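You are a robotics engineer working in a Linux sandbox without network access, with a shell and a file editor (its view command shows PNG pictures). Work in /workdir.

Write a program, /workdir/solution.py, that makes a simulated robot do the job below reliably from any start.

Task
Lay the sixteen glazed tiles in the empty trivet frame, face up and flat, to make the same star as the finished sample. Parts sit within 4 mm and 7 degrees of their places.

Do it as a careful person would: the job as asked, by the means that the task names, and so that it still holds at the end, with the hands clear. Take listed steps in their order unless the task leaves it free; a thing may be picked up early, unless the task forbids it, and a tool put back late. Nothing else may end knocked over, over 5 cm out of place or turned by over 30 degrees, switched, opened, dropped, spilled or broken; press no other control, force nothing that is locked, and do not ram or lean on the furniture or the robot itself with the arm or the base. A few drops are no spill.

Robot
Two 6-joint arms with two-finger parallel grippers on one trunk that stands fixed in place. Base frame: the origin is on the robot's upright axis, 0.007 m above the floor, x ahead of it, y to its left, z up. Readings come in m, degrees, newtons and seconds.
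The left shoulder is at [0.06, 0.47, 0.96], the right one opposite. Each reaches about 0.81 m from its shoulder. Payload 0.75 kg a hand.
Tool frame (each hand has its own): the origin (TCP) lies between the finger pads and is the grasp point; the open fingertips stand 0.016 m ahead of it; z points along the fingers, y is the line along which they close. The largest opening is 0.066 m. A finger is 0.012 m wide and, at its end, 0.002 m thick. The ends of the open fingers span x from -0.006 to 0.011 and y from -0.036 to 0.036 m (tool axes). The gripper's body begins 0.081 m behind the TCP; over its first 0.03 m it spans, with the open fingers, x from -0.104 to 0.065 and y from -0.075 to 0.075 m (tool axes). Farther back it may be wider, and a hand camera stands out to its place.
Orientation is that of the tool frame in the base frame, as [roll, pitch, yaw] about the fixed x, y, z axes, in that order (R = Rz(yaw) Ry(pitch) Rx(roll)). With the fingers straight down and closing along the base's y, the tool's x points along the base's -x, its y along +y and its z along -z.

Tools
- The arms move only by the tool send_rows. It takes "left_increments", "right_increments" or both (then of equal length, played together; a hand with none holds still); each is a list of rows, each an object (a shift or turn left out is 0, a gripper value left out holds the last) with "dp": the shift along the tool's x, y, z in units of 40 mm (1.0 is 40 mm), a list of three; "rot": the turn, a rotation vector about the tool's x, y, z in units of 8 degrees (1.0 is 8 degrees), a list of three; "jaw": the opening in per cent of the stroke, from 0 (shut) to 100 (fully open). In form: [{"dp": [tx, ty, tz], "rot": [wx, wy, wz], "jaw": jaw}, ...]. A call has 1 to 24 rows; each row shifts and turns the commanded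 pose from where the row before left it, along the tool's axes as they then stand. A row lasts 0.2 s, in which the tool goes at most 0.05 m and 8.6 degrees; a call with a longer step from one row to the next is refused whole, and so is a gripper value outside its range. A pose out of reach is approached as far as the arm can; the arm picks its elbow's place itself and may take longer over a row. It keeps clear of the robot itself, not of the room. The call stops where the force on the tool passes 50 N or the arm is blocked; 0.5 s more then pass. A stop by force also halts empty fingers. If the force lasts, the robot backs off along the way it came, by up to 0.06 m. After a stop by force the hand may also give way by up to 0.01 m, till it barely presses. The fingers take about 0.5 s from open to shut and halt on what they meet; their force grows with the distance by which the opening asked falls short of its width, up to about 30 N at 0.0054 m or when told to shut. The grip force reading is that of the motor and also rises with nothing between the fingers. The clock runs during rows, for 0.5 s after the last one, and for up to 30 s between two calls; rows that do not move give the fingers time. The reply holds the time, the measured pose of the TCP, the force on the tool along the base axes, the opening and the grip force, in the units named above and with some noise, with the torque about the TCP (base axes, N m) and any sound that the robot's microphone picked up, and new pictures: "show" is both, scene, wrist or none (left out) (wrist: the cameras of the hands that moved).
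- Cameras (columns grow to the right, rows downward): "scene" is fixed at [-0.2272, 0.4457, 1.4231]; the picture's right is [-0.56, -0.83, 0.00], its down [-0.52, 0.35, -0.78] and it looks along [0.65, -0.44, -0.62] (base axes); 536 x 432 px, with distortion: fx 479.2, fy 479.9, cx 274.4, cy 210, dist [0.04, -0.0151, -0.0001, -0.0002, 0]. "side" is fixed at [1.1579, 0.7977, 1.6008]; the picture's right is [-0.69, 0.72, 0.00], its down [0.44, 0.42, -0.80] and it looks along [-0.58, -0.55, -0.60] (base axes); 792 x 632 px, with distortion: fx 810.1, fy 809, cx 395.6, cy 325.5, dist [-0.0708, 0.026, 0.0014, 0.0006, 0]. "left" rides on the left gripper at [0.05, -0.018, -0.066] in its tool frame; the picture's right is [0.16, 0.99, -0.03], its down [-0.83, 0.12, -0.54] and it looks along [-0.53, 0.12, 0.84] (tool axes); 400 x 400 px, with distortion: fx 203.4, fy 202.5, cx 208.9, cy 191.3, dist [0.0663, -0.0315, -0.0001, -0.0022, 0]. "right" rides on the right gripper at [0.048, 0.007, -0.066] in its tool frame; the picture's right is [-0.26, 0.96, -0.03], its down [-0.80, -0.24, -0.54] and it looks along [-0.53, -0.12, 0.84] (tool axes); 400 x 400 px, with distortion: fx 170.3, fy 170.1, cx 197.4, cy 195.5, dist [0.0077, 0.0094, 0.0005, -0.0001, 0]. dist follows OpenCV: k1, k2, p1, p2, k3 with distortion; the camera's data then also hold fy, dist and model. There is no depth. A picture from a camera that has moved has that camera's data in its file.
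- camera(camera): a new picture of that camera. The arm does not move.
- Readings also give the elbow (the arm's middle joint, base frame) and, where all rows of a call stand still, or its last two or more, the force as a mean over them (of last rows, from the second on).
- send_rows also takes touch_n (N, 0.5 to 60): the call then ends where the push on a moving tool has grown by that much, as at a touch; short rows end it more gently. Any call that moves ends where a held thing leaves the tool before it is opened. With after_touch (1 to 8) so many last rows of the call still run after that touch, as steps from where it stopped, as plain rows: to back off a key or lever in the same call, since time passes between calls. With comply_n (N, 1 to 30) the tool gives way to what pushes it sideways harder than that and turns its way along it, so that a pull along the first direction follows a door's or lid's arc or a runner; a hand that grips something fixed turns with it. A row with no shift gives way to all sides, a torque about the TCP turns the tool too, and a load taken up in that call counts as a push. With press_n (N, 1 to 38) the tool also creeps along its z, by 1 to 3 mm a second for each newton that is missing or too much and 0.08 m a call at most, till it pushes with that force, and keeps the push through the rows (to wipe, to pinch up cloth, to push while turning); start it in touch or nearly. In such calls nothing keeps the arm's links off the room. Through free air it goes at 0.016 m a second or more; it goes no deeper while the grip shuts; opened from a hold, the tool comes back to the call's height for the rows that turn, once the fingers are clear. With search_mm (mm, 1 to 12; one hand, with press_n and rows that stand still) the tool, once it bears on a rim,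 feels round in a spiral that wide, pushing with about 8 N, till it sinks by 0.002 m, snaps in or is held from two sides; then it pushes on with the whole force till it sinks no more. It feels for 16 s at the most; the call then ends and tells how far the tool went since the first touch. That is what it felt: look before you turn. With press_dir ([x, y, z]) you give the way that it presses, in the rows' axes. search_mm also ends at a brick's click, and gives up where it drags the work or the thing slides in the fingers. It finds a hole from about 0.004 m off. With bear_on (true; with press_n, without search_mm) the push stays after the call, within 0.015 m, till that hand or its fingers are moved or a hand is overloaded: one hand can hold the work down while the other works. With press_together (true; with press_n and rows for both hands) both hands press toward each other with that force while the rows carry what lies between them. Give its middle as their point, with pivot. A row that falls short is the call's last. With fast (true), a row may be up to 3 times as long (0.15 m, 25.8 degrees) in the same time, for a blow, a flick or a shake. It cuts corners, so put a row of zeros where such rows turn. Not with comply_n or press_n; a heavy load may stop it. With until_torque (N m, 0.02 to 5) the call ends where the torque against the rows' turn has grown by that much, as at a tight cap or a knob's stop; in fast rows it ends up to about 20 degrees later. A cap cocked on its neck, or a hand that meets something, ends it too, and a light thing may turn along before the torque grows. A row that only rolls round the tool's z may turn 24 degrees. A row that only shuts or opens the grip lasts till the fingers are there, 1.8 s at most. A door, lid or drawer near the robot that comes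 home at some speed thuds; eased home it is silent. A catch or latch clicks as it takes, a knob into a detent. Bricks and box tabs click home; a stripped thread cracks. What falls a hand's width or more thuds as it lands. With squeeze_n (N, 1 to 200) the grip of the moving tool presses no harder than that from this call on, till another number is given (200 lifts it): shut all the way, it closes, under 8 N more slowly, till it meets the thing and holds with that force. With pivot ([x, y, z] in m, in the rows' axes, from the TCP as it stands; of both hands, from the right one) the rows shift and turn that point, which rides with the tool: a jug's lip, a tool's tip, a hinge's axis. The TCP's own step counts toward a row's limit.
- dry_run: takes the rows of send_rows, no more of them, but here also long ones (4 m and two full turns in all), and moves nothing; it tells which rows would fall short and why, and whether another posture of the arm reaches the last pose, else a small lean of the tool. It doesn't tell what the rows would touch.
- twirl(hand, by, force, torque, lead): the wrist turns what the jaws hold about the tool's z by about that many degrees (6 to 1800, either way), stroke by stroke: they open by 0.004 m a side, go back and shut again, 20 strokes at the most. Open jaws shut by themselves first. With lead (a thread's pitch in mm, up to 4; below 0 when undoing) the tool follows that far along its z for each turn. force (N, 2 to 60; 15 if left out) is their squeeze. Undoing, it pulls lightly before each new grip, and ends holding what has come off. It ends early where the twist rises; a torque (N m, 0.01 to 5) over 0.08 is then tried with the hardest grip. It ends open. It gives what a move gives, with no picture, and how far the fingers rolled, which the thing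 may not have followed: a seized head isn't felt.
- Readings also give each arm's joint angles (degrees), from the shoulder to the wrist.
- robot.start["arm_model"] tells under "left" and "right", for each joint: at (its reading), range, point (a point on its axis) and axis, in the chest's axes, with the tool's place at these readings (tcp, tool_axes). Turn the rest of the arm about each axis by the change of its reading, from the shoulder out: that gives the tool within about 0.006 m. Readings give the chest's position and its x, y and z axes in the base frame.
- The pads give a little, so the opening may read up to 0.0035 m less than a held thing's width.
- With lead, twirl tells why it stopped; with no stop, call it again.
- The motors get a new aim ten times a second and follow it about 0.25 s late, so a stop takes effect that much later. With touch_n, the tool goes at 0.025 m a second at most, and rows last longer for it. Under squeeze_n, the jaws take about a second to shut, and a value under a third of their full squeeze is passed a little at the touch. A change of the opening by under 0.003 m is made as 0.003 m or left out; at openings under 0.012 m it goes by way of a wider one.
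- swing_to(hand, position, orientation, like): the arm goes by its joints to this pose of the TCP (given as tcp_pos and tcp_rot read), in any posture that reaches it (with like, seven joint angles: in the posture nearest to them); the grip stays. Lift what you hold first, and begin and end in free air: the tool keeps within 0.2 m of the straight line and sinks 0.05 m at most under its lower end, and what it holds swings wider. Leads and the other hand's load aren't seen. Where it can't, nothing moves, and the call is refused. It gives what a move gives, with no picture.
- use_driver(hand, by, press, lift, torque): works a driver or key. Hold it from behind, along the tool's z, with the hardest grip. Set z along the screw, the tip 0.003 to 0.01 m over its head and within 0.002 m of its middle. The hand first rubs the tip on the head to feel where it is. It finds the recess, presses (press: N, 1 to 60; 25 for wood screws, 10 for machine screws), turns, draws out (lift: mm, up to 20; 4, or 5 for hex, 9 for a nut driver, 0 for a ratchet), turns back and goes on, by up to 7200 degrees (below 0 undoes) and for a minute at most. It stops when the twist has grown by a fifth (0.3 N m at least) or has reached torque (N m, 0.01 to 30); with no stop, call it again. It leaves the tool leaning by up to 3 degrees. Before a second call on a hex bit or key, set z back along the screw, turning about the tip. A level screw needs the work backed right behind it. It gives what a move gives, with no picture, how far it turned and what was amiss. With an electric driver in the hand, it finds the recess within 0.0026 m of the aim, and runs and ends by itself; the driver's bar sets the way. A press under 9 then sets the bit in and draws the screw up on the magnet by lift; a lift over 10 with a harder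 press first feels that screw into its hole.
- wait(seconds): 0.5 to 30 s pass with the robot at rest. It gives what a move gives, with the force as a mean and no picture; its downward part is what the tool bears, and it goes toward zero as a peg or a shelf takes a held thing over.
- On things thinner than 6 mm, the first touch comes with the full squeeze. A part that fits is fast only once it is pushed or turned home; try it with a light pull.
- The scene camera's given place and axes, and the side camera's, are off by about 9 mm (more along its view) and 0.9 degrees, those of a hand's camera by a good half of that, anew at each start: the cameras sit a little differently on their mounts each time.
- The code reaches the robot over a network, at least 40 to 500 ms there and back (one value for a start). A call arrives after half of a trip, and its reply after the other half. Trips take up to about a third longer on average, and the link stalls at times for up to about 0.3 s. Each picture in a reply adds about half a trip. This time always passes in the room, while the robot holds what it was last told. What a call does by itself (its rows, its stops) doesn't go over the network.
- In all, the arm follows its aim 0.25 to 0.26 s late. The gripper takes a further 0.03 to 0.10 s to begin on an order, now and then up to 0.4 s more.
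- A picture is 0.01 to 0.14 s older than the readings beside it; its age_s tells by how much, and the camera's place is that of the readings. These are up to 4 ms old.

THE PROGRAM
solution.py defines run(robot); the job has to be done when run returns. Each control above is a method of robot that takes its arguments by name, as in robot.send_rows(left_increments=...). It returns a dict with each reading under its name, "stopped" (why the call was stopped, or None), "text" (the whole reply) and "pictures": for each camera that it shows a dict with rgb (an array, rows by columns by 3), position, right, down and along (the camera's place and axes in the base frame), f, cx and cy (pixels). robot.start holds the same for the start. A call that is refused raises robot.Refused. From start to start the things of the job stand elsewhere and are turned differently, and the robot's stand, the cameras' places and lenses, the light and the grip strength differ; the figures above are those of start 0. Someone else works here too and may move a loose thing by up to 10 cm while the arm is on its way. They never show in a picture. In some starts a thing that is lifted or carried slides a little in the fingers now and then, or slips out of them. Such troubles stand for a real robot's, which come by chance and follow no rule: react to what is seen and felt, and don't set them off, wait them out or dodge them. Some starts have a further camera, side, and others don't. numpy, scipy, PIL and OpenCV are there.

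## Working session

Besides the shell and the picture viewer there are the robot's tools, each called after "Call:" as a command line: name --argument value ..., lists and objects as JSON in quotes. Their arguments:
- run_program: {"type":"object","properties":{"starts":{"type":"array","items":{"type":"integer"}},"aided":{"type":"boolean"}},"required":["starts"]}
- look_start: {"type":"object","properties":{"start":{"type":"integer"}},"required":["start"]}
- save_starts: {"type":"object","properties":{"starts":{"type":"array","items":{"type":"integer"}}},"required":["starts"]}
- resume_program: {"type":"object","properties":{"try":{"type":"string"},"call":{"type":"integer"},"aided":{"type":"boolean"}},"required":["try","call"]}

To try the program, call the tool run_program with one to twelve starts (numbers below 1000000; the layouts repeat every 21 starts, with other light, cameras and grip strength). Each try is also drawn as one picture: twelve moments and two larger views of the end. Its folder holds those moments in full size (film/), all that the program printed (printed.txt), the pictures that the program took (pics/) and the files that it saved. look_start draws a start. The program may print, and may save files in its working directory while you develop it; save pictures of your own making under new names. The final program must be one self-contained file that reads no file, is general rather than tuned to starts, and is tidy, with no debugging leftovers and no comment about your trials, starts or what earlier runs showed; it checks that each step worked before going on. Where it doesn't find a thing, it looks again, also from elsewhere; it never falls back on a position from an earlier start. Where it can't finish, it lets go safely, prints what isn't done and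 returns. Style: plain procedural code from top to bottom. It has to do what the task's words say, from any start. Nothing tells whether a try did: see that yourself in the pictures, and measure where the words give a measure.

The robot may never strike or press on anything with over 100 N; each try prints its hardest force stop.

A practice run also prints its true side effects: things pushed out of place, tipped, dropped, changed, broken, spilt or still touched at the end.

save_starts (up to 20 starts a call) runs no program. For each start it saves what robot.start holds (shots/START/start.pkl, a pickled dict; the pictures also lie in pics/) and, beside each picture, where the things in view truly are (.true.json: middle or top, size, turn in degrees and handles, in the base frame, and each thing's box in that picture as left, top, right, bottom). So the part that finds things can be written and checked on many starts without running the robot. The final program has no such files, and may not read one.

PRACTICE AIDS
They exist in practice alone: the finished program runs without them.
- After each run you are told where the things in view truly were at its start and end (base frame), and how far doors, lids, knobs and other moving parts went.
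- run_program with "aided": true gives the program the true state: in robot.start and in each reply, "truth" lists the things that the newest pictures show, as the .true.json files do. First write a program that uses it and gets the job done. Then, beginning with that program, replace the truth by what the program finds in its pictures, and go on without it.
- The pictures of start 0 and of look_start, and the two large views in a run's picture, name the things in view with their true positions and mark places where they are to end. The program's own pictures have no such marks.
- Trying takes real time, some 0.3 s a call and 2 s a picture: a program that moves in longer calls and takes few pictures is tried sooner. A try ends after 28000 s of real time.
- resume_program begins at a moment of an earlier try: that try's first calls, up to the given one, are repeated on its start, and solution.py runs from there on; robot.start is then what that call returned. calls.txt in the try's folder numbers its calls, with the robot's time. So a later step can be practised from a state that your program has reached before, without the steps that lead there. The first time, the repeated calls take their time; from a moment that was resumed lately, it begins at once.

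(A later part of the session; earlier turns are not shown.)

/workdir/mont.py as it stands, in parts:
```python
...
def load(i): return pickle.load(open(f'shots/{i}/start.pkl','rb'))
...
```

View /workdir/v/z.png

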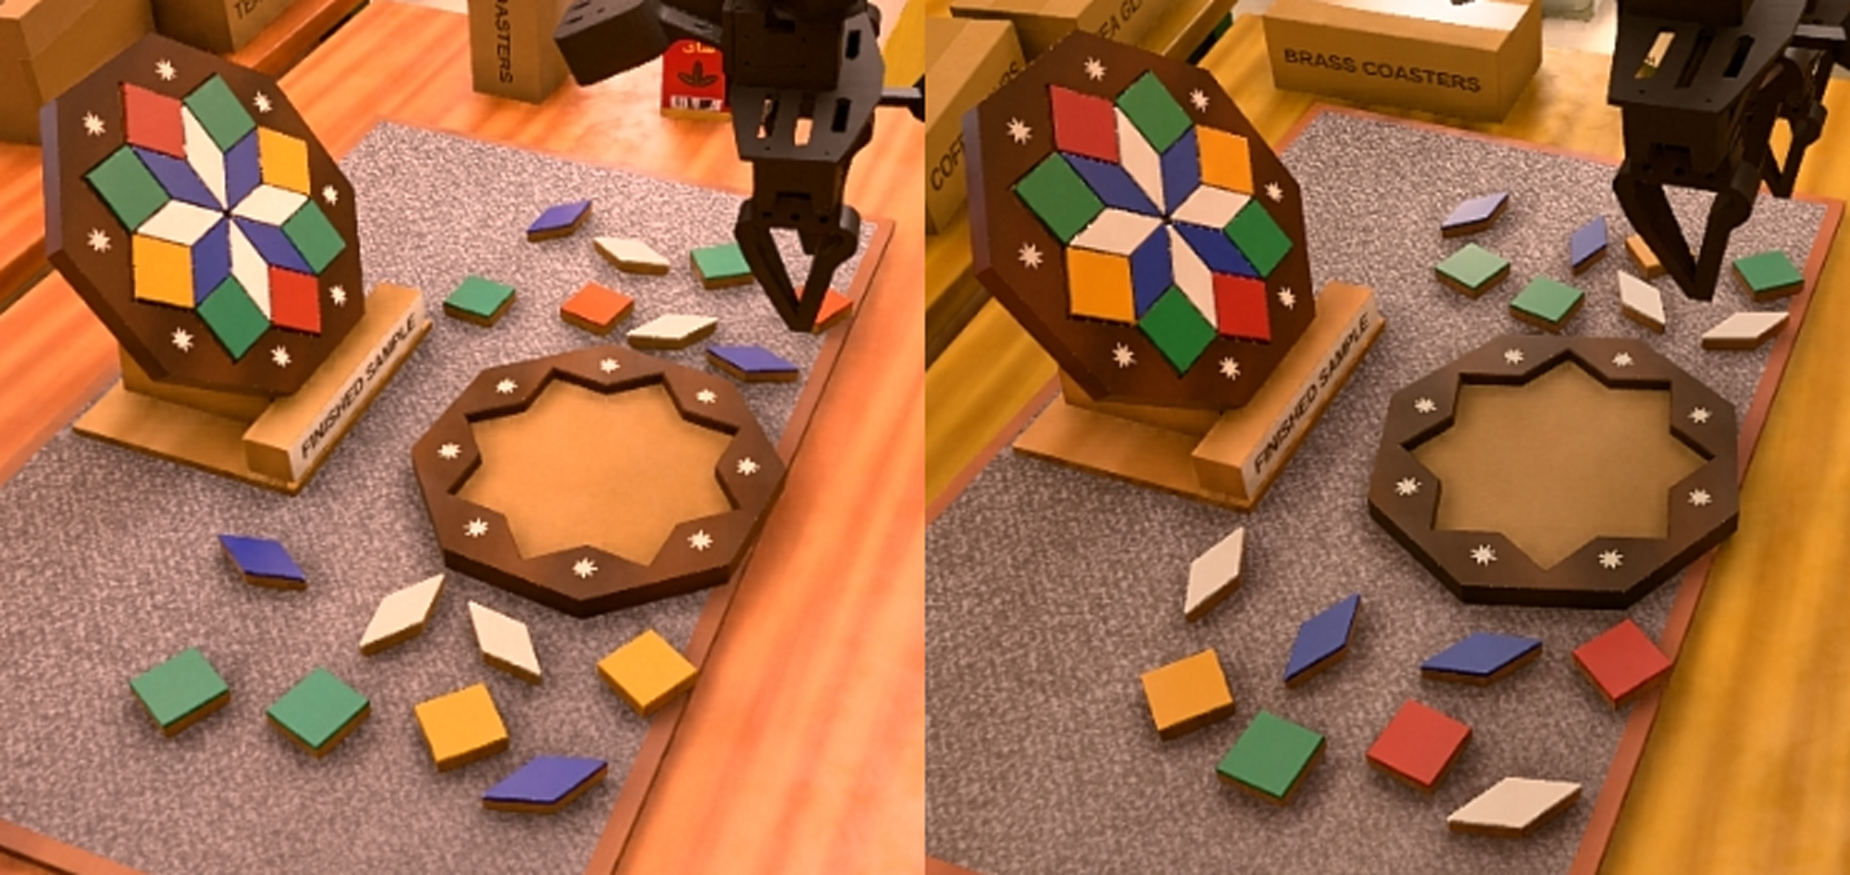

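Call:
look_start --start 7

```text
clock: 0.0
left_tcp_pos: [0.3293, 0.1278, 1.0435]
left_tcp_rot: [179.4, -0.6, 179.7]
left_contact_force: [-0.5, 0.5, 0.6]
left_wrist_torque: [0.0, -0.03, -0.01]
left_gripper_width: 0.066
left_gripper_force: 0.1
left_joint angles: [51.8, 15.7, 0.0, 72.3, 0.1, 92.9, 51.4]
left_elbow: [0.1461, 0.3608, 1.233]
right_tcp_pos: [0.3325, -0.1166, 1.0234]
right_tcp_rot: [-179.3, -0.5, -179.8]
right_contact_force: [0.2, -0.6, 0.0]
right_wrist_torque: [0.0, 0.01, 0.01]
right_gripper_width: 0.066
right_gripper_force: 0.2
right_joint angles: [52.4, 18.0, 0.0, 72.6, 0.0, 90.3, 52.1]
right_elbow: [0.1508, -0.352, 1.2271]
chest position: [-0.0001, 0.0001, 0.9599]
chest axes: [[1.0, -0.0001, 0.0], [0.0001, 1.0, 0.0], [0.0, 0.0, 1.0]]
pictures: runs/003_start7/pics/000_scene.png, runs/003_start7/pics/000_right.png, runs/003_start7/pics/000_left.png, runs/003_start7/pics/000_side.png
```

View /workdir/runs/003_start7/pics/000_side.png

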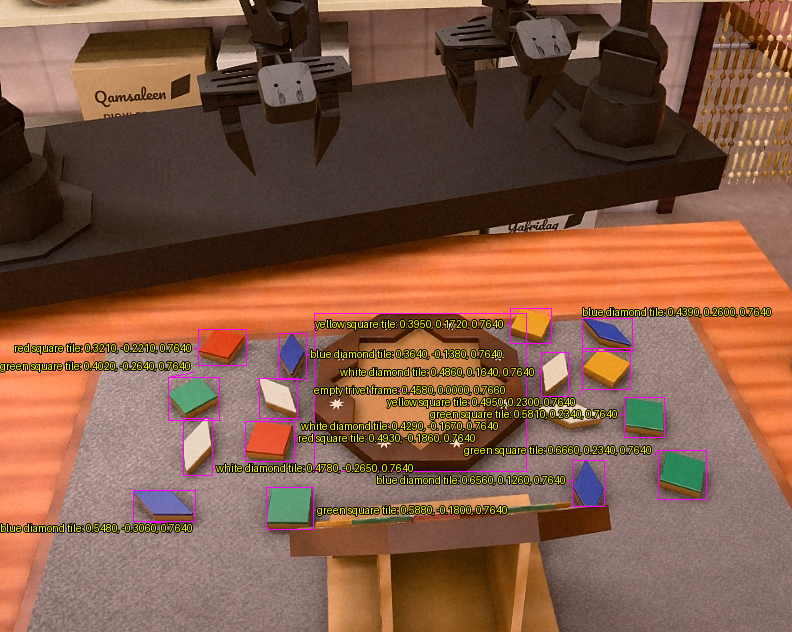

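```bash
cd /workdir; cat > t2.py <<'E'
import pickle,numpy as np,cv2,json,glob
ims=[]
for i in range(21):
    s=pickle.load(open(f'shots/{i}/start.pkl','rb'))
    for f in glob.glob(f'shots/{i}/pics/*.true.json'):
        for t in json.load(open(f))['things']:
            if 'frame' in t['name']: fr=np.array(t['centre'])
    best=None
    for c in ['scene','side']:
        p=s['pictures'][c]
        P=fr+[0.27,0,0.12]-p['position']
        sc=-P@np.array([-0.8,0,0.6])/np.linalg.norm(P)
        if best is None or sc>best[0]: best=(sc,p,P)
    _,p,P=best
    z=P@p['along'];u=p['cx']+p['f']*P@p['right']/z;v=p['cy']+p['f']*P@p['down']/z
    k=260/(0.34*p['f']/z)
    im=cv2.warpAffine(p['rgb'],np.array([[k,0,130-k*u],[0,k,130-k*v]]),(260,260),flags=cv2.INTER_CUBIC)
    cv2.putText(im,str(i),(5,25),0,1,(255,255,0),2)
    ims.append(im)
cv2.imwrite('v/z.png',np.vstack([np.hstack(ims[k*7:k*7+7]) for k in range(3)])[...,::-1])
ims=[]
for i in range(1,7):
    s=pickle.load(open(f'shots/{i}/start.pkl','rb'))
    ims+= [s['pictures']['right']['rgb'],s['pictures']['left']['rgb']]
cv2.imwrite('v/z2.png',np.vstack([np.hstack(ims[k*4:k*4+4]) for k in range(3)])[...,::-1])
E
python3 t2.py
```

```text
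(no output)
```

View /workdir/v/z.png

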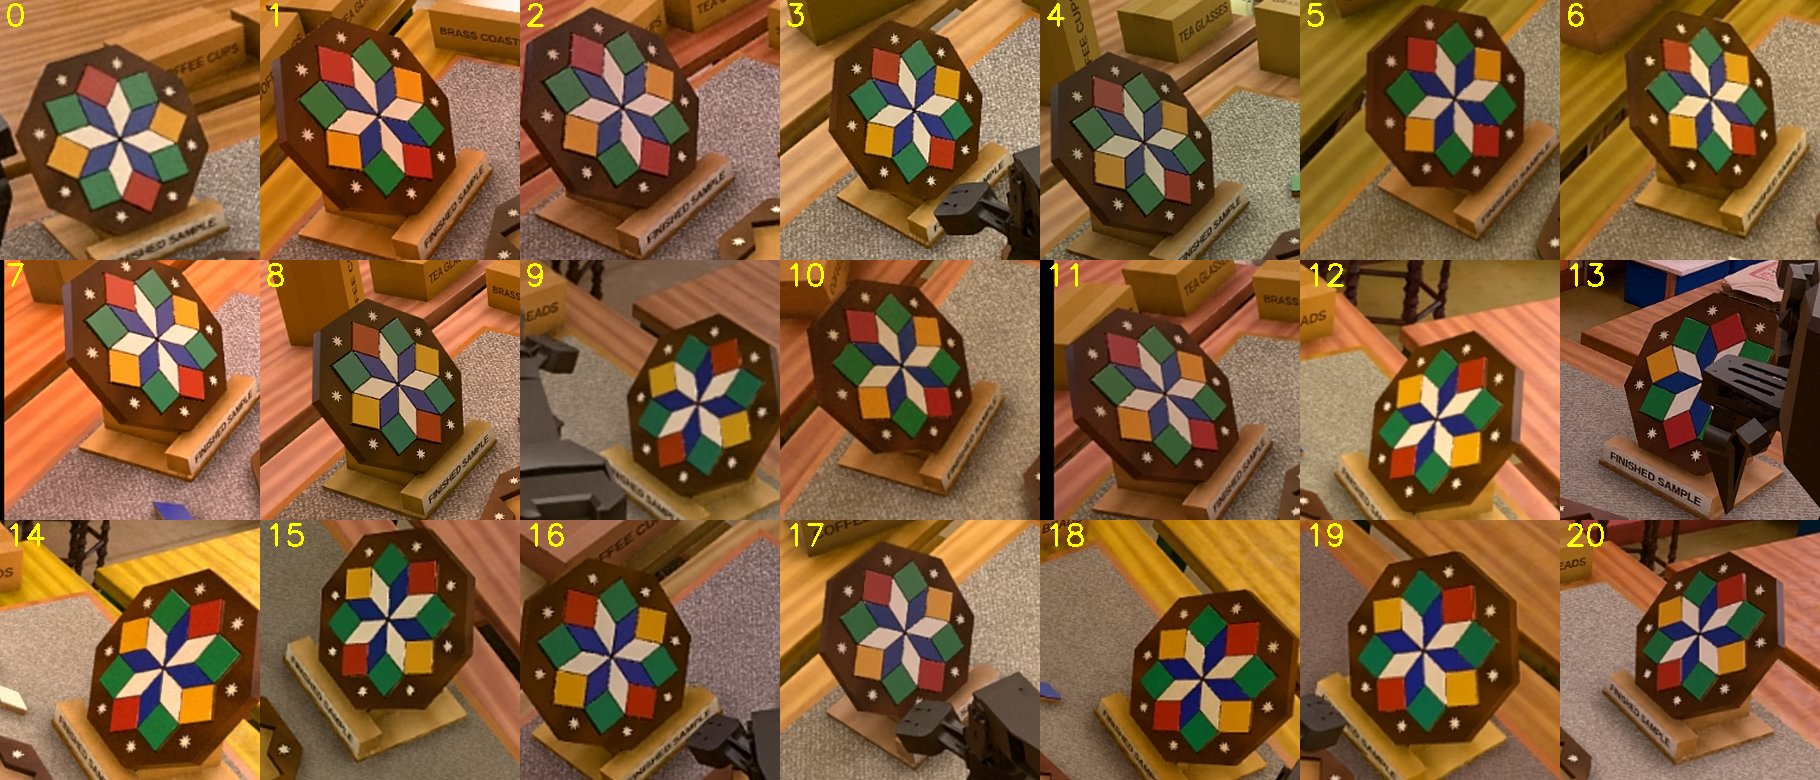

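View /workdir/v/z2.png

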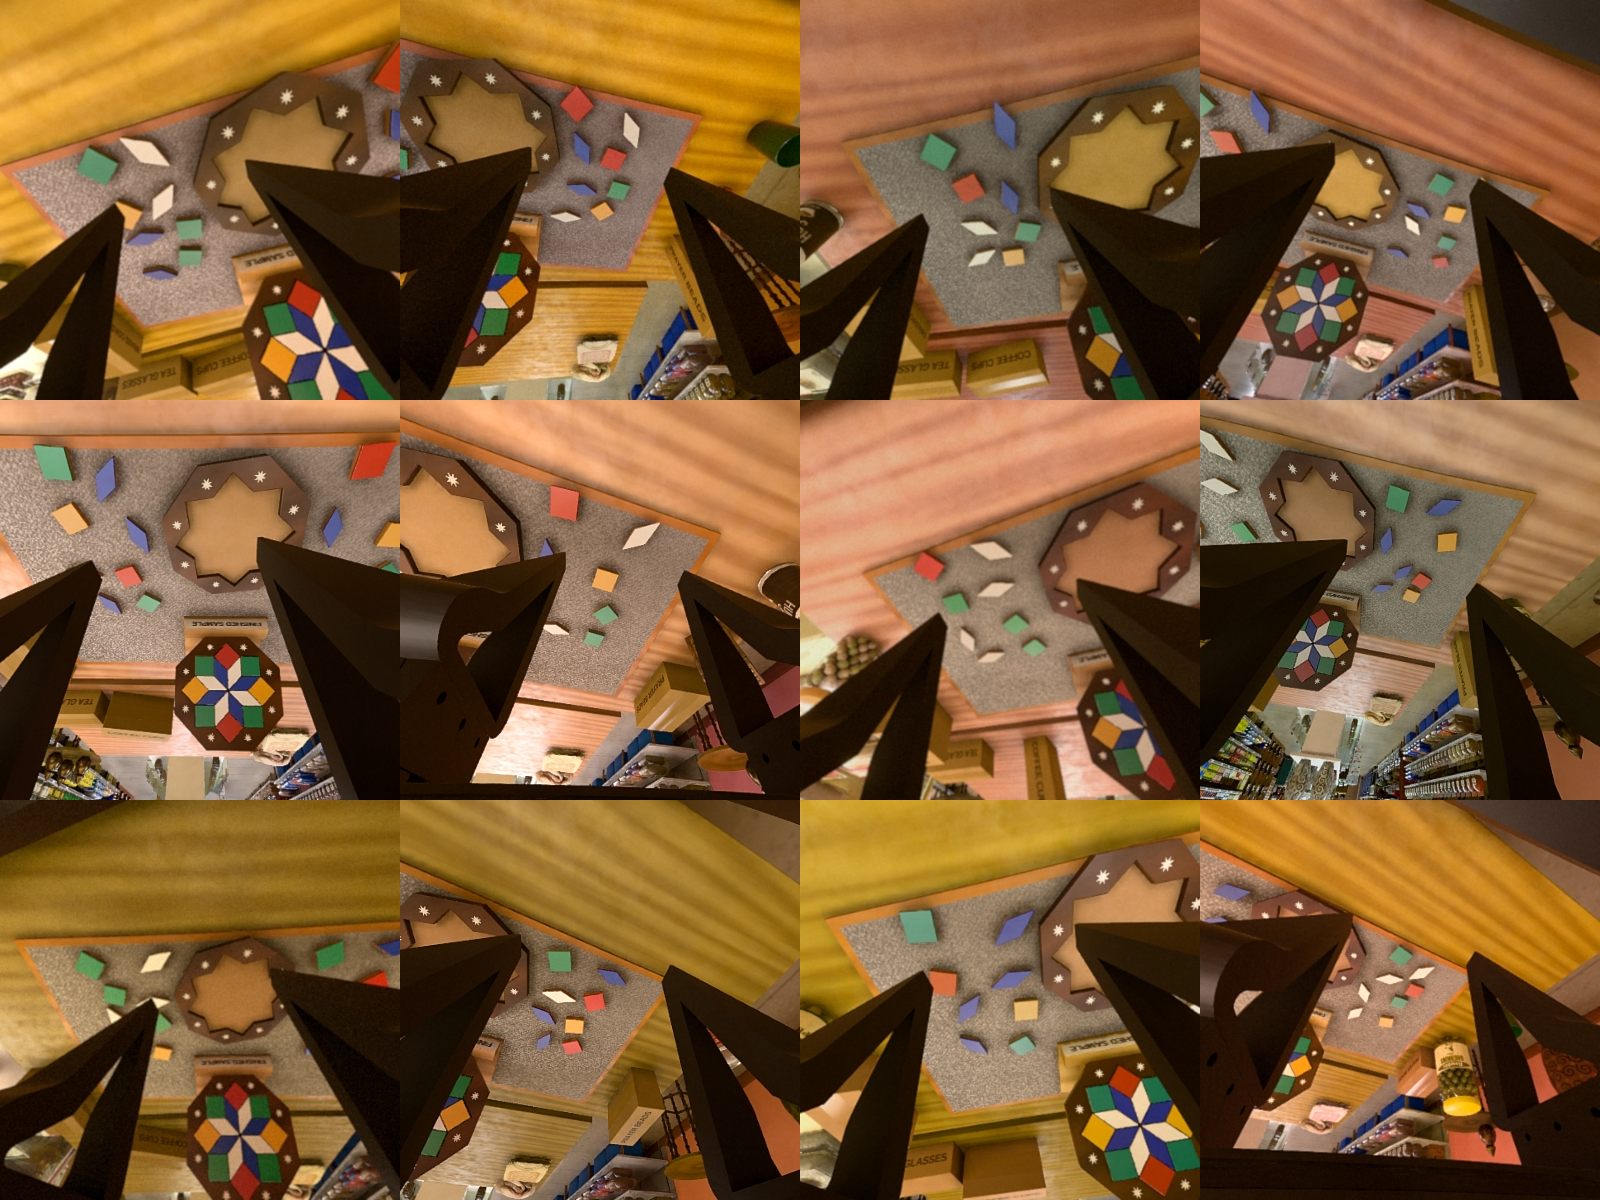

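```bash
cd /workdir; cat > t3.py <<'E'
import pickle,numpy as np
from scipy.spatial.transform import Rotation as Rot
np.set_printoptions(precision=4,suppress=True,linewidth=150)
for i in [0,7]:
  s=pickle.load(open(f'shots/{i}/start.pkl','rb'))
  for h in ['left','right']:
    m=s['arm_model'][h]
    T=np.eye(4)
    for j in range(7):
        a=np.array(m['axis'][j]);p=np.array(m['point'][j])
        print(j,T[:3,:3]@a,T[:3,:3]@p+T[:3,3])
        if j==2: continue
        a/=np.linalg.norm(a)
        R=Rot.from_rotvec(a*np.radians(-m['at'][j])).as_matrix()
        A=np.eye(4);A[:3,:3]=R;A[:3,3]=p-R@p
        T=T@A
    print(h,T[:3,:3]@m['tcp']+T[:3,3],(T[:3,:3]@np.array(m['tool_axes']).T).ravel())
for i in range(21):
  s=pickle.load(open(f'shots/{i}/start.pkl','rb'))
  o=[]
  for h in ['left','right']:
    R=Rot.from_euler('xyz',s[h+'_tcp_rot'],degrees=True).as_matrix();p=s['pictures'][h]
    o+=[R.T@(p['position']-s[h+'_tcp_pos']),R.T@p['along']]
  print(i,*o)
E
python3 t3.py
```

```text
0 [ 0.  0. -1.] [ 0.06   0.47  -0.048]
1 [-0.  1.  0.] [ 0.06  0.47 -0.  ]
2 [0. 0. 0.] [ 0.06  0.47 -0.  ]
3 [-0.  1. -0.] [0.1196 0.47   0.3   ]
4 [ 0.  0. -1.] [0.1195 0.47   0.5   ]
5 [-0.  1. -0.] [0.1196 0.47   0.6001]
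6 [ 0. -0. -1.] [0.1197 0.47   0.7048]
left [0.1195 0.47   0.7998] [ 1.      0.0009 -0.0008 -0.0009  1.      0.      0.0008 -0.      1.    ]
0 [0. 0. 1.] [ 0.06   -0.47   -0.0481]
1 [0.0001 1.     0.    ] [ 0.06 -0.47  0.  ]
2 [0. 0. 0.] [ 0.06 -0.47  0.  ]
3 [0.0001 1.     0.    ] [ 0.1195 -0.47    0.3   ]
4 [-0.  0.  1.] [ 0.1196 -0.47    0.5001]
5 [ 0.0002  1.     -0.0001] [ 0.1195 -0.47    0.6   ]
6 [0.0001 0.     1.    ] [ 0.1195 -0.47    0.7048]
right [ 0.1195 -0.47    0.7998] [ 1.     -0.0006 -0.0007  0.0007  1.      0.      0.0008 -0.0001  1.    ]
0 [ 0.  0. -1.] [ 0.06   0.47  -0.048]
1 [-0.  1.  0.] [0.06 0.47 0.  ]
2 [0. 0. 0.] [0.06 0.47 0.  ]
3 [-0.  1.  0.] [0.1195 0.47   0.3   ]
4 [ 0.      0.0001 -1.    ] [0.1195 0.4699 0.5   ]
5 [-0.      1.      0.0001] [0.1194 0.47   0.6   ]
6 [ 0.0001  0.     -1.    ] [0.1194 0.47   0.7048]
left [0.1194 0.47   0.7998] [ 1.      0.0007 -0.0009 -0.0007  1.     -0.      0.0008 -0.      1.    ]
0 [0. 0. 1.] [ 0.06   -0.47   -0.0481]
1 [-0.0001  1.      0.    ] [ 0.06 -0.47  0.  ]
2 [0. 0. 0.] [ 0.06 -0.47  0.  ]
3 [-0.0001  1.     -0.    ] [ 0.1195 -0.47    0.3   ]
4 [ 0.     -0.0001  1.    ] [ 0.1196 -0.47    0.5   ]
5 [-0.0001  1.     -0.    ] [ 0.1196 -0.47    0.6   ]
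6 [-0.  0.  1.] [ 0.1195 -0.47    0.7047]
right [ 0.1194 -0.47    0.7997] [ 1.     -0.0009 -0.0008  0.0009  1.     -0.      0.0008  0.      1.    ]
0 [ 0.05   -0.0181 -0.0671] [-0.5277  0.1171  0.8413] [ 0.0483  0.0063 -0.0655] [-0.5315 -0.1216  0.8383]
1 [ 0.0466 -0.0174 -0.0696] [-0.5764  0.172   0.7988] [ 0.0561  0.0152 -0.0679] [-0.5338 -0.0925  0.8406]
2 [ 0.0487 -0.0095 -0.0659] [-0.6278  0.1074  0.7709] [ 0.0542  0.0133 -0.0654] [-0.5313 -0.098   0.8415]
3 [ 0.0491 -0.0172 -0.0687] [-0.5949  0.0907  0.7988] [ 0.0484  0.0168 -0.0633] [-0.6352 -0.1123  0.7641]
4 [ 0.0508 -0.0113 -0.0668] [-0.63    0.1016  0.77  ] [ 0.0566  0.0121 -0.0672] [-0.5601 -0.1779  0.8091]
5 [ 0.0503 -0.0123 -0.0667] [-0.5931  0.1703  0.7869] [ 0.0491  0.0109 -0.0663] [-0.5264 -0.1929  0.8282]
6 [ 0.0443 -0.0169 -0.0676] [-0.6214  0.2102  0.7548] [ 0.0473  0.0091 -0.0648] [-0.6   -0.149  0.786]
7 [ 0.0463 -0.0116 -0.0649] [-0.609   0.1381  0.7811] [ 0.0459  0.0168 -0.0663] [-0.6394 -0.1587  0.7522]
8 [ 0.0479 -0.0078 -0.0639] [-0.6338  0.1771  0.7529] [ 0.0549  0.0154 -0.0639] [-0.5934 -0.1719  0.7864]
9 [ 0.0528 -0.008  -0.0673] [-0.5311  0.2064  0.8218] [ 0.0459  0.0182 -0.0654] [-0.5301 -0.1736  0.8299]
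10 [ 0.0521 -0.0086 -0.0685] [-0.6129  0.2267  0.7571] [ 0.0499  0.0136 -0.0633] [-0.615  -0.104   0.7816]
11 [ 0.0564 -0.0122 -0.0691] [-0.5483  0.0917  0.8312] [ 0.0541  0.0075 -0.0639] [-0.5975 -0.1407  0.7894]
12 [ 0.0554 -0.0155 -0.0684] [-0.6077  0.1969  0.7694] [ 0.0512  0.0072 -0.0667] [-0.6179 -0.2157  0.756 ]
13 [ 0.0553 -0.0091 -0.0683] [-0.6067  0.2129  0.7659] [ 0.0507  0.0137 -0.0632] [-0.5366 -0.1015  0.8377]
14 [ 0.0504 -0.017  -0.0644] [-0.5318  0.1532  0.8329] [ 0.0508  0.0088 -0.0673] [-0.5064 -0.1594  0.8475]
15 [ 0.0464 -0.0186 -0.0686] [-0.5469  0.1884  0.8158] [ 0.052   0.0149 -0.0639] [-0.5109 -0.1593  0.8447]
16 [ 0.0488 -0.0201 -0.0658] [-0.5418  0.1281  0.8308] [ 0.0522  0.0091 -0.0625] [-0.6356 -0.1459  0.7582]
17 [ 0.0442 -0.0148 -0.0642] [-0.5377  0.1202  0.8345] [ 0.0489  0.0125 -0.0636] [-0.5688 -0.1234  0.8131]
18 [ 0.0484 -0.0174 -0.0696] [-0.5777  0.179   0.7963] [ 0.0485  0.0162 -0.064 ] [-0.6093 -0.0891  0.7879]
19 [ 0.0485 -0.0193 -0.0649] [-0.5776  0.0819  0.8122] [ 0.0563  0.0109 -0.0671] [-0.4952 -0.2011  0.8452]
20 [ 0.0478 -0.0108 -0.0659] [-0.6191  0.0969  0.7793] [ 0.0549  0.0078 -0.0646] [-0.5286 -0.1953  0.8261]
```

```bash
cd /workdir; mkdir -p exp; cat > exp/base.py <<'E'
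import pickle, time
import numpy as np, cv2
from scipy.spatial.transform import Rotation as Rot
np.set_printoptions(precision=4,suppress=True,linewidth=170)
SH={'left':np.array([0.06,0.47,0.96]),'right':np.array([0.06,-0.47,0.96])}
SG={'left':-1,'right':1}
def Rz(a): return Rot.from_rotvec([0,0,a]).as_matrix()
def Ry(a): return Rot.from_rotvec([0,a,0]).as_matrix()
def mk(R,p):
    T=np.eye(4);T[:3,:3]=R;T[:3,3]=p;return T
def ik(h,T):
    W=T[:3,3]-0.1998*T[:3,2]-SH[h]
    a1=np.arctan2(W[1],W[0]);r=np.hypot(W[0],W[1]);d=np.linalg.norm(W)
    L1=np.hypot(.0595,.3);L2=.3;g=np.arctan2(.0595,.3)
    if d>L1+L2: return None
    q2=np.arctan2(r,W[2])-np.arccos((L1*L1+d*d-L2*L2)/(2*L1*d))-g
    q4=np.pi-np.arccos((L1*L1+L2*L2-d*d)/(2*L1*L2))+g
    M=(Rz(a1)@Ry(q2+q4)).T@T[:3,:3]
    a5,q6,a7=Rot.from_matrix(M).as_euler('ZYZ')
    s=SG[h]
    return np.degrees([s*a1,q2,0,q4,s*a5,q6,s*a7])
def ori(heading,tilt,top=True):
    # fingers lean towards heading by tilt; top: camera on upper side
    R=Rz(np.radians(heading))@Ry(np.pi-np.radians(tilt))
    return R@Rz(np.pi) if top else R
LOG=[]
S={}
def pose(r,h): return mk(Rot.from_euler('xyz',r[h+'_tcp_rot'],degrees=True).as_matrix(),r[h+'_tcp_pos'])
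def init(robot):
    S['robot']=robot;S['r']=robot.start
    S['cmd']={h:pose(robot.start,h) for h in SH}
    LOG.append(dict(tag='start',r=robot.start))
def rec(tag,h,r):
    S['r']=r
    LOG.append(dict(tag=tag,h=h,r=r,cmd=S['cmd'][h].copy()))
    T=pose(r,h);C=S['cmd'][h]
    print(len(LOG)-1,tag,h,'t=%.1f'%r['clock'],'p',T[:3,3],'err',np.round((T[:3,3]-C[:3,3])*1000,1),np.round(np.degrees(Rot.from_matrix(T[:3,:3]@C[:3,:3].T).as_rotvec()),1),'F',r[h+'_contact_force'],'w',r[h+'_gripper_width'],r[h+'_gripper_force'],'q',r[h+'_joint angles'],r['stopped'] or '')
def move(h,T,jaw=None,step=0.03,deg=7,still=0,tag='',**kw):
    C=S['cmd'][h]
    rv=Rot.from_matrix(C[:3,:3].T@T[:3,:3]).as_rotvec()
    n=int(max(1,np.ceil(np.linalg.norm(T[:3,3]-C[:3,3])/step),np.ceil(np.degrees(np.linalg.norm(rv))/deg)))
    rows=[]
    for i in range(n):
        R=C[:3,:3]@Rot.from_rotvec(rv*i/n).as_matrix()
        row={'dp':list(map(float,R.T@(T[:3,3]-C[:3,3])/n/0.04)),'rot':list(map(float,np.degrees(rv)/n/8))}
        if jaw is not None: row['jaw']=jaw
        rows.append(row)
    rows+=[{'dp':[0,0,0]}]*still
    while rows:
        k=dict(kw)
        if len(rows)>24: k.pop('show',None)
        r=S['robot'].send_rows(**{h+'_increments':rows[:24]},**k);rows=rows[24:]
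        if r['stopped']: break
    S['cmd'][h]=T.copy()
    rec(tag,h,r);return r
def shift(h,d,**kw):
    T=S['cmd'][h].copy();T[:3,3]+=d
    return move(h,T,**kw)
def swing(h,T,tag='swing'):
    q=ik(h,T)
    r=S['robot'].swing_to(hand=h,position=list(map(float,T[:3,3])),orientation=list(map(float,Rot.from_matrix(T[:3,:3]).as_euler('xyz',degrees=True))),like=list(map(float,q)))
    S['cmd'][h]=T.copy();print('ik',q);rec(tag,h,r);return r
def snap(c,h,tag='snap'):
    r=S['robot'].camera(camera=c)
    if h+'_tcp_pos' in r: rec(tag,h,r)
    else: print('camera keys',list(r)); LOG.append(dict(tag=tag,h=h,r={**S['r'],**r},cmd=S['cmd'][h].copy()))
    return r
def run(robot):
    init(robot)
    try: main(robot)
    finally: pickle.dump(LOG,open('log.pkl','wb'))
E
cat > exp/e1.py <<'E'
def main(robot):
    h='left'
    move('right',mk(ori(0,0,False),[0.33,-0.35,1.03]),tag='park')
    for i in range(3): shift(h,[0,0,0],still=2,tag='zero')
    print(S['r']['text'])
    swing(h,mk(ori(-30,30),[0.44,0.02,1.0]))
    print(S['r']['text'])
    r=snap(h,h); print(r['text'])
    for i in range(2): shift(h,[0,0,0],still=2,tag='zero')
    move(h,mk(ori(-30,30),[0.45,0.01,0.92]),still=2,show='wrist')
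    move(h,mk(ori(-30,30),[0.45,0.01,0.85]),still=2,show='both')
    move(h,mk(ori(-30,30),[0.45,0.01,0.82]),still=2,show='wrist')
    snap('side',h)
    for ax in range(3):
        for sgn in [1,-1]:
            for i in range(8):
                d=np.zeros(3);d[ax]=sgn*0.002
                shift(h,d,tag='s%d%+d'%(ax,sgn),**({'show':'wrist'} if i in(3,7) else {}))
    move(h,mk(ori(-30,30),[0.45,0.01,0.82]),jaw=0,still=3,show='wrist')
    move(h,mk(ori(-30,30),[0.45,0.01,0.82]),jaw=50,still=3,show='wrist')
    for i in range(3): rec('wait',h,robot.wait(seconds=2))
    move(h,mk(ori(-10,30),[0.48,0.2,0.95]),jaw=100,still=2,show='wrist')
    move(h,mk(ori(-10,30),[0.48,0.2,0.85]),jaw=100,still=2,show='wrist')
    move(h,mk(ori(30,30),[0.48,0.2,0.85]),jaw=100,still=2,show='wrist')
    move(h,mk(ori(-10,30),[0.48,0.2,0.81]),jaw=100,still=2,show='wrist')
    move(h,mk(ori(-10,30),[0.48,0.2,0.95]))
    move(h,mk(ori(-15,70),[0.6,0.05,0.95]),still=2,show='both')
    move(h,mk(ori(-15,70),[0.64,0.03,0.91]),still=2,show='both')
    move(h,mk(ori(-10,30),[0.48,0.2,0.98]))
E
cat exp/base.py exp/e1.py > solution.py
```

```text
(no output)
```

Call:
run_program --starts '[7]' --aided true

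```text
start 7: the program ran to its end; ended at 85 s after 73 calls; force stops 0; side effects: none; picture: runs/004_start7/film.png
truly, at the start (base frame, m): empty trivet frame middle [0.458, 0.0, 0.766], turned -84.0 degrees; green square tile middle [0.402, -0.264, 0.764], turned -20.0 degrees; red square tile middle [0.321, -0.221, 0.764], turned -171.0 degrees; green square tile middle [0.581, 0.234, 0.764], turned -163.0 degrees; yellow square tile middle [0.395, 0.172, 0.764], turned 5.0 degrees; green square tile middle [0.588, -0.18, 0.764], turned -152.0 degrees; red square tile middle [0.493, -0.186, 0.764], turned 111.0 degrees; green square tile middle [0.666, 0.234, 0.764], turned 6.0 degrees; yellow square tile middle [0.495, 0.23, 0.764], turned -11.0 degrees; blue diamond tile middle [0.439, 0.26, 0.764], turned 29.0 degrees; white diamond tile middle [0.478, -0.265, 0.764], turned 158.0 degrees; blue diamond tile middle [0.656, 0.126, 0.764], turned 158.0 degrees; white diamond tile middle [0.429, -0.167, 0.764], turned 26.0 degrees; blue diamond tile middle [0.548, -0.306, 0.764], turned -128.0 degrees; white diamond tile middle [0.486, 0.164, 0.764], turned 139.0 degrees; blue diamond tile middle [0.364, -0.138, 0.764], turned -10.0 degrees
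truly, at the end (base frame, m): empty trivet frame middle [0.458, 0.0, 0.766], turned -84.0 degrees; green square tile middle [0.402, -0.264, 0.764], turned -20.0 degrees; red square tile middle [0.321, -0.221, 0.764], turned -171.0 degrees; green square tile middle [0.581, 0.234, 0.764], turned -163.0 degrees; yellow square tile middle [0.395, 0.172, 0.764], turned 5.0 degrees; green square tile middle [0.588, -0.18, 0.764], turned -152.0 degrees; red square tile middle [0.493, -0.186, 0.764], turned 111.0 degrees; green square tile middle [0.666, 0.234, 0.764], turned 6.0 degrees; yellow square tile middle [0.536, 0.317, 0.764], turned -12.0 degrees; blue diamond tile middle [0.439, 0.26, 0.764], turned 29.0 degrees; white diamond tile middle [0.478, -0.265, 0.764], turned 158.0 degrees; blue diamond tile middle [0.656, 0.126, 0.764], turned 158.0 degrees; white diamond tile middle [0.429, -0.167, 0.764], turned 26.0 degrees; blue diamond tile middle [0.548, -0.306, 0.764], turned -128.0 degrees; white diamond tile middle [0.486, 0.164, 0.764], turned 139.0 degrees; blue diamond tile middle [0.364, -0.138, 0.764], turned -10.0 degrees
 [ -2.1   4.3 -11.1] [ 1.2  0.9 -0.1] F [0.9, -1.0, 1.0] w 0.066 0.1 q [53.4, 43.4, 0.0, 76.4, -19.9, 35.3, -143.1] 
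59 s2-1 left t=55.3 p [0.4483 0.014  0.8132] err [-1.7  4.  -8.8] [1.  0.8 0. ] F [0.6, 0.3, 0.5] w 0.066 0.1 q [53.4, 43.4, 0.0, 76.4, -20.1, 35.1, -142.8] 
60 s2-1 left t=56.1 p [0.4488 0.0134 0.8135] err [-1.2  3.4 -6.5] [ 0.8  0.6 -0. ] F [0.1, -1.4, 1.2] w 0.066 0.1 q [53.4, 43.4, 0.0, 76.5, -20.2, 34.8, -142.7] 
61  left t=58.0 p [0.4486 0.0141 0.8125] err [-1.4  4.1 -7.5] [0.8 0.7 0.2] F [-1.3, 3.4, 1.6] w 0.0 22.3 q [53.4, 43.4, 0.0, 76.6, -20.4, 34.8, -142.3] 
62  left t=59.6 p [0.4486 0.0141 0.8125] err [-1.4  4.1 -7.5] [0.7 0.7 0.3] F [0.2, 0.0, 1.0] w 0.0331 0.0 q [53.4, 43.4, 0.0, 76.6, -20.4, 34.8, -142.2] 
63 wait left t=62.2 p [0.4486 0.0141 0.8125] err [-1.4  4.1 -7.5] [0.7 0.7 0.3] F [-0.9, 0.5, 1.0] w 0.0331 0.1 q [53.4, 43.4, 0.0, 76.6, -20.4, 34.8, -142.2] 
64 wait left t=64.8 p [0.4486 0.0141 0.8125] err [-1.4  4.1 -7.5] [0.7 0.7 0.3] F [0.2, -0.9, 1.3] w 0.0331 0.1 q [53.4, 43.4, 0.0, 76.6, -20.4, 34.8, -142.2] 
65 wait left t=67.4 p [0.4486 0.0141 0.8125] err [-1.4  4.1 -7.5] [0.7 0.7 0.3] F [0.3, 0.7, 0.9] w 0.0331 0.0 q [53.4, 43.4, 0.0, 76.6, -20.4, 34.8, -142.2] 
66  left t=70.0 p [0.4788 0.199  0.9346] err [ -1.2  -1.  -15.4] [ 1.1  1.5 -0.1] F [3.0, -3.2, -1.3] w 0.066 0.0 q [38.3, 16.0, 0.0, 97.9, -20.3, 42.8, -139.9] 
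67  left t=71.9 p [0.4792 0.1992 0.8466] err [-0.8 -0.8 -3.4] [0.4 0.5 0.1] F [0.4, -0.2, 1.2] w 0.066 0.1 q [38.3, 24.3, 0.0, 104.7, -30.3, 28.2, -127.6] 
68  left t=74.2 p [0.4768 0.2034 0.8424] err [-3.2  3.4 -7.6] [ 0.5  1.  -0.1] F [-2.4, 2.4, 0.2] w 0.066 0.1 q [43.7, 32.2, 0.0, 91.3, -36.0, 54.1, -85.7] 
69  left t=76.4 p [0.4754 0.2041 0.7943] err [ -4.6   4.1 -15.7] [1.3 1.6 0.3] F [2.3, -3.0, -2.7] w 0.066 0.1 q [38.2, 30.4, 0.0, 106.2, -37.8, 23.0, -119.3] 
70  left t=78.1 p [0.4755 0.2038 0.9287] err [ -4.5   3.8 -21.3] [1.5 2.  0.5] F [0.6, 0.2, -2.6] w 0.066 0.1 q [38.2, 15.8, 0.0, 99.2, -20.8, 42.4, -139.0] 
71  left t=80.5 p [0.5988 0.0537 0.9369] err [ -1.2   3.7 -13.1] [ 0.8  1.1 -0.1] F [-2.5, 2.8, 1.2] w 0.066 0.2 q [45.7, 42.2, 0.0, 74.2, -93.7, 28.6, -74.2] 
72  left t=82.0 p [0.6367 0.0319 0.8987] err [ -3.3   1.9 -11.3] [ 0.7  0.9 -0.1] F [-3.6, 3.1, 1.1] w 0.066 0.1 q [44.5, 54.7, 0.0, 57.8, -87.2, 27.6, -82.1] 
73  left t=84.5 p [0.4813 0.1971 0.9639] err [  1.3  -2.9 -16.1] [ 0.9  1.1 -0. ] F [3.5, -2.6, -0.9] w 0.066 0.1 q [38.4, 14.3, 0.0, 94.6, -19.1, 47.1, -141.7]
```

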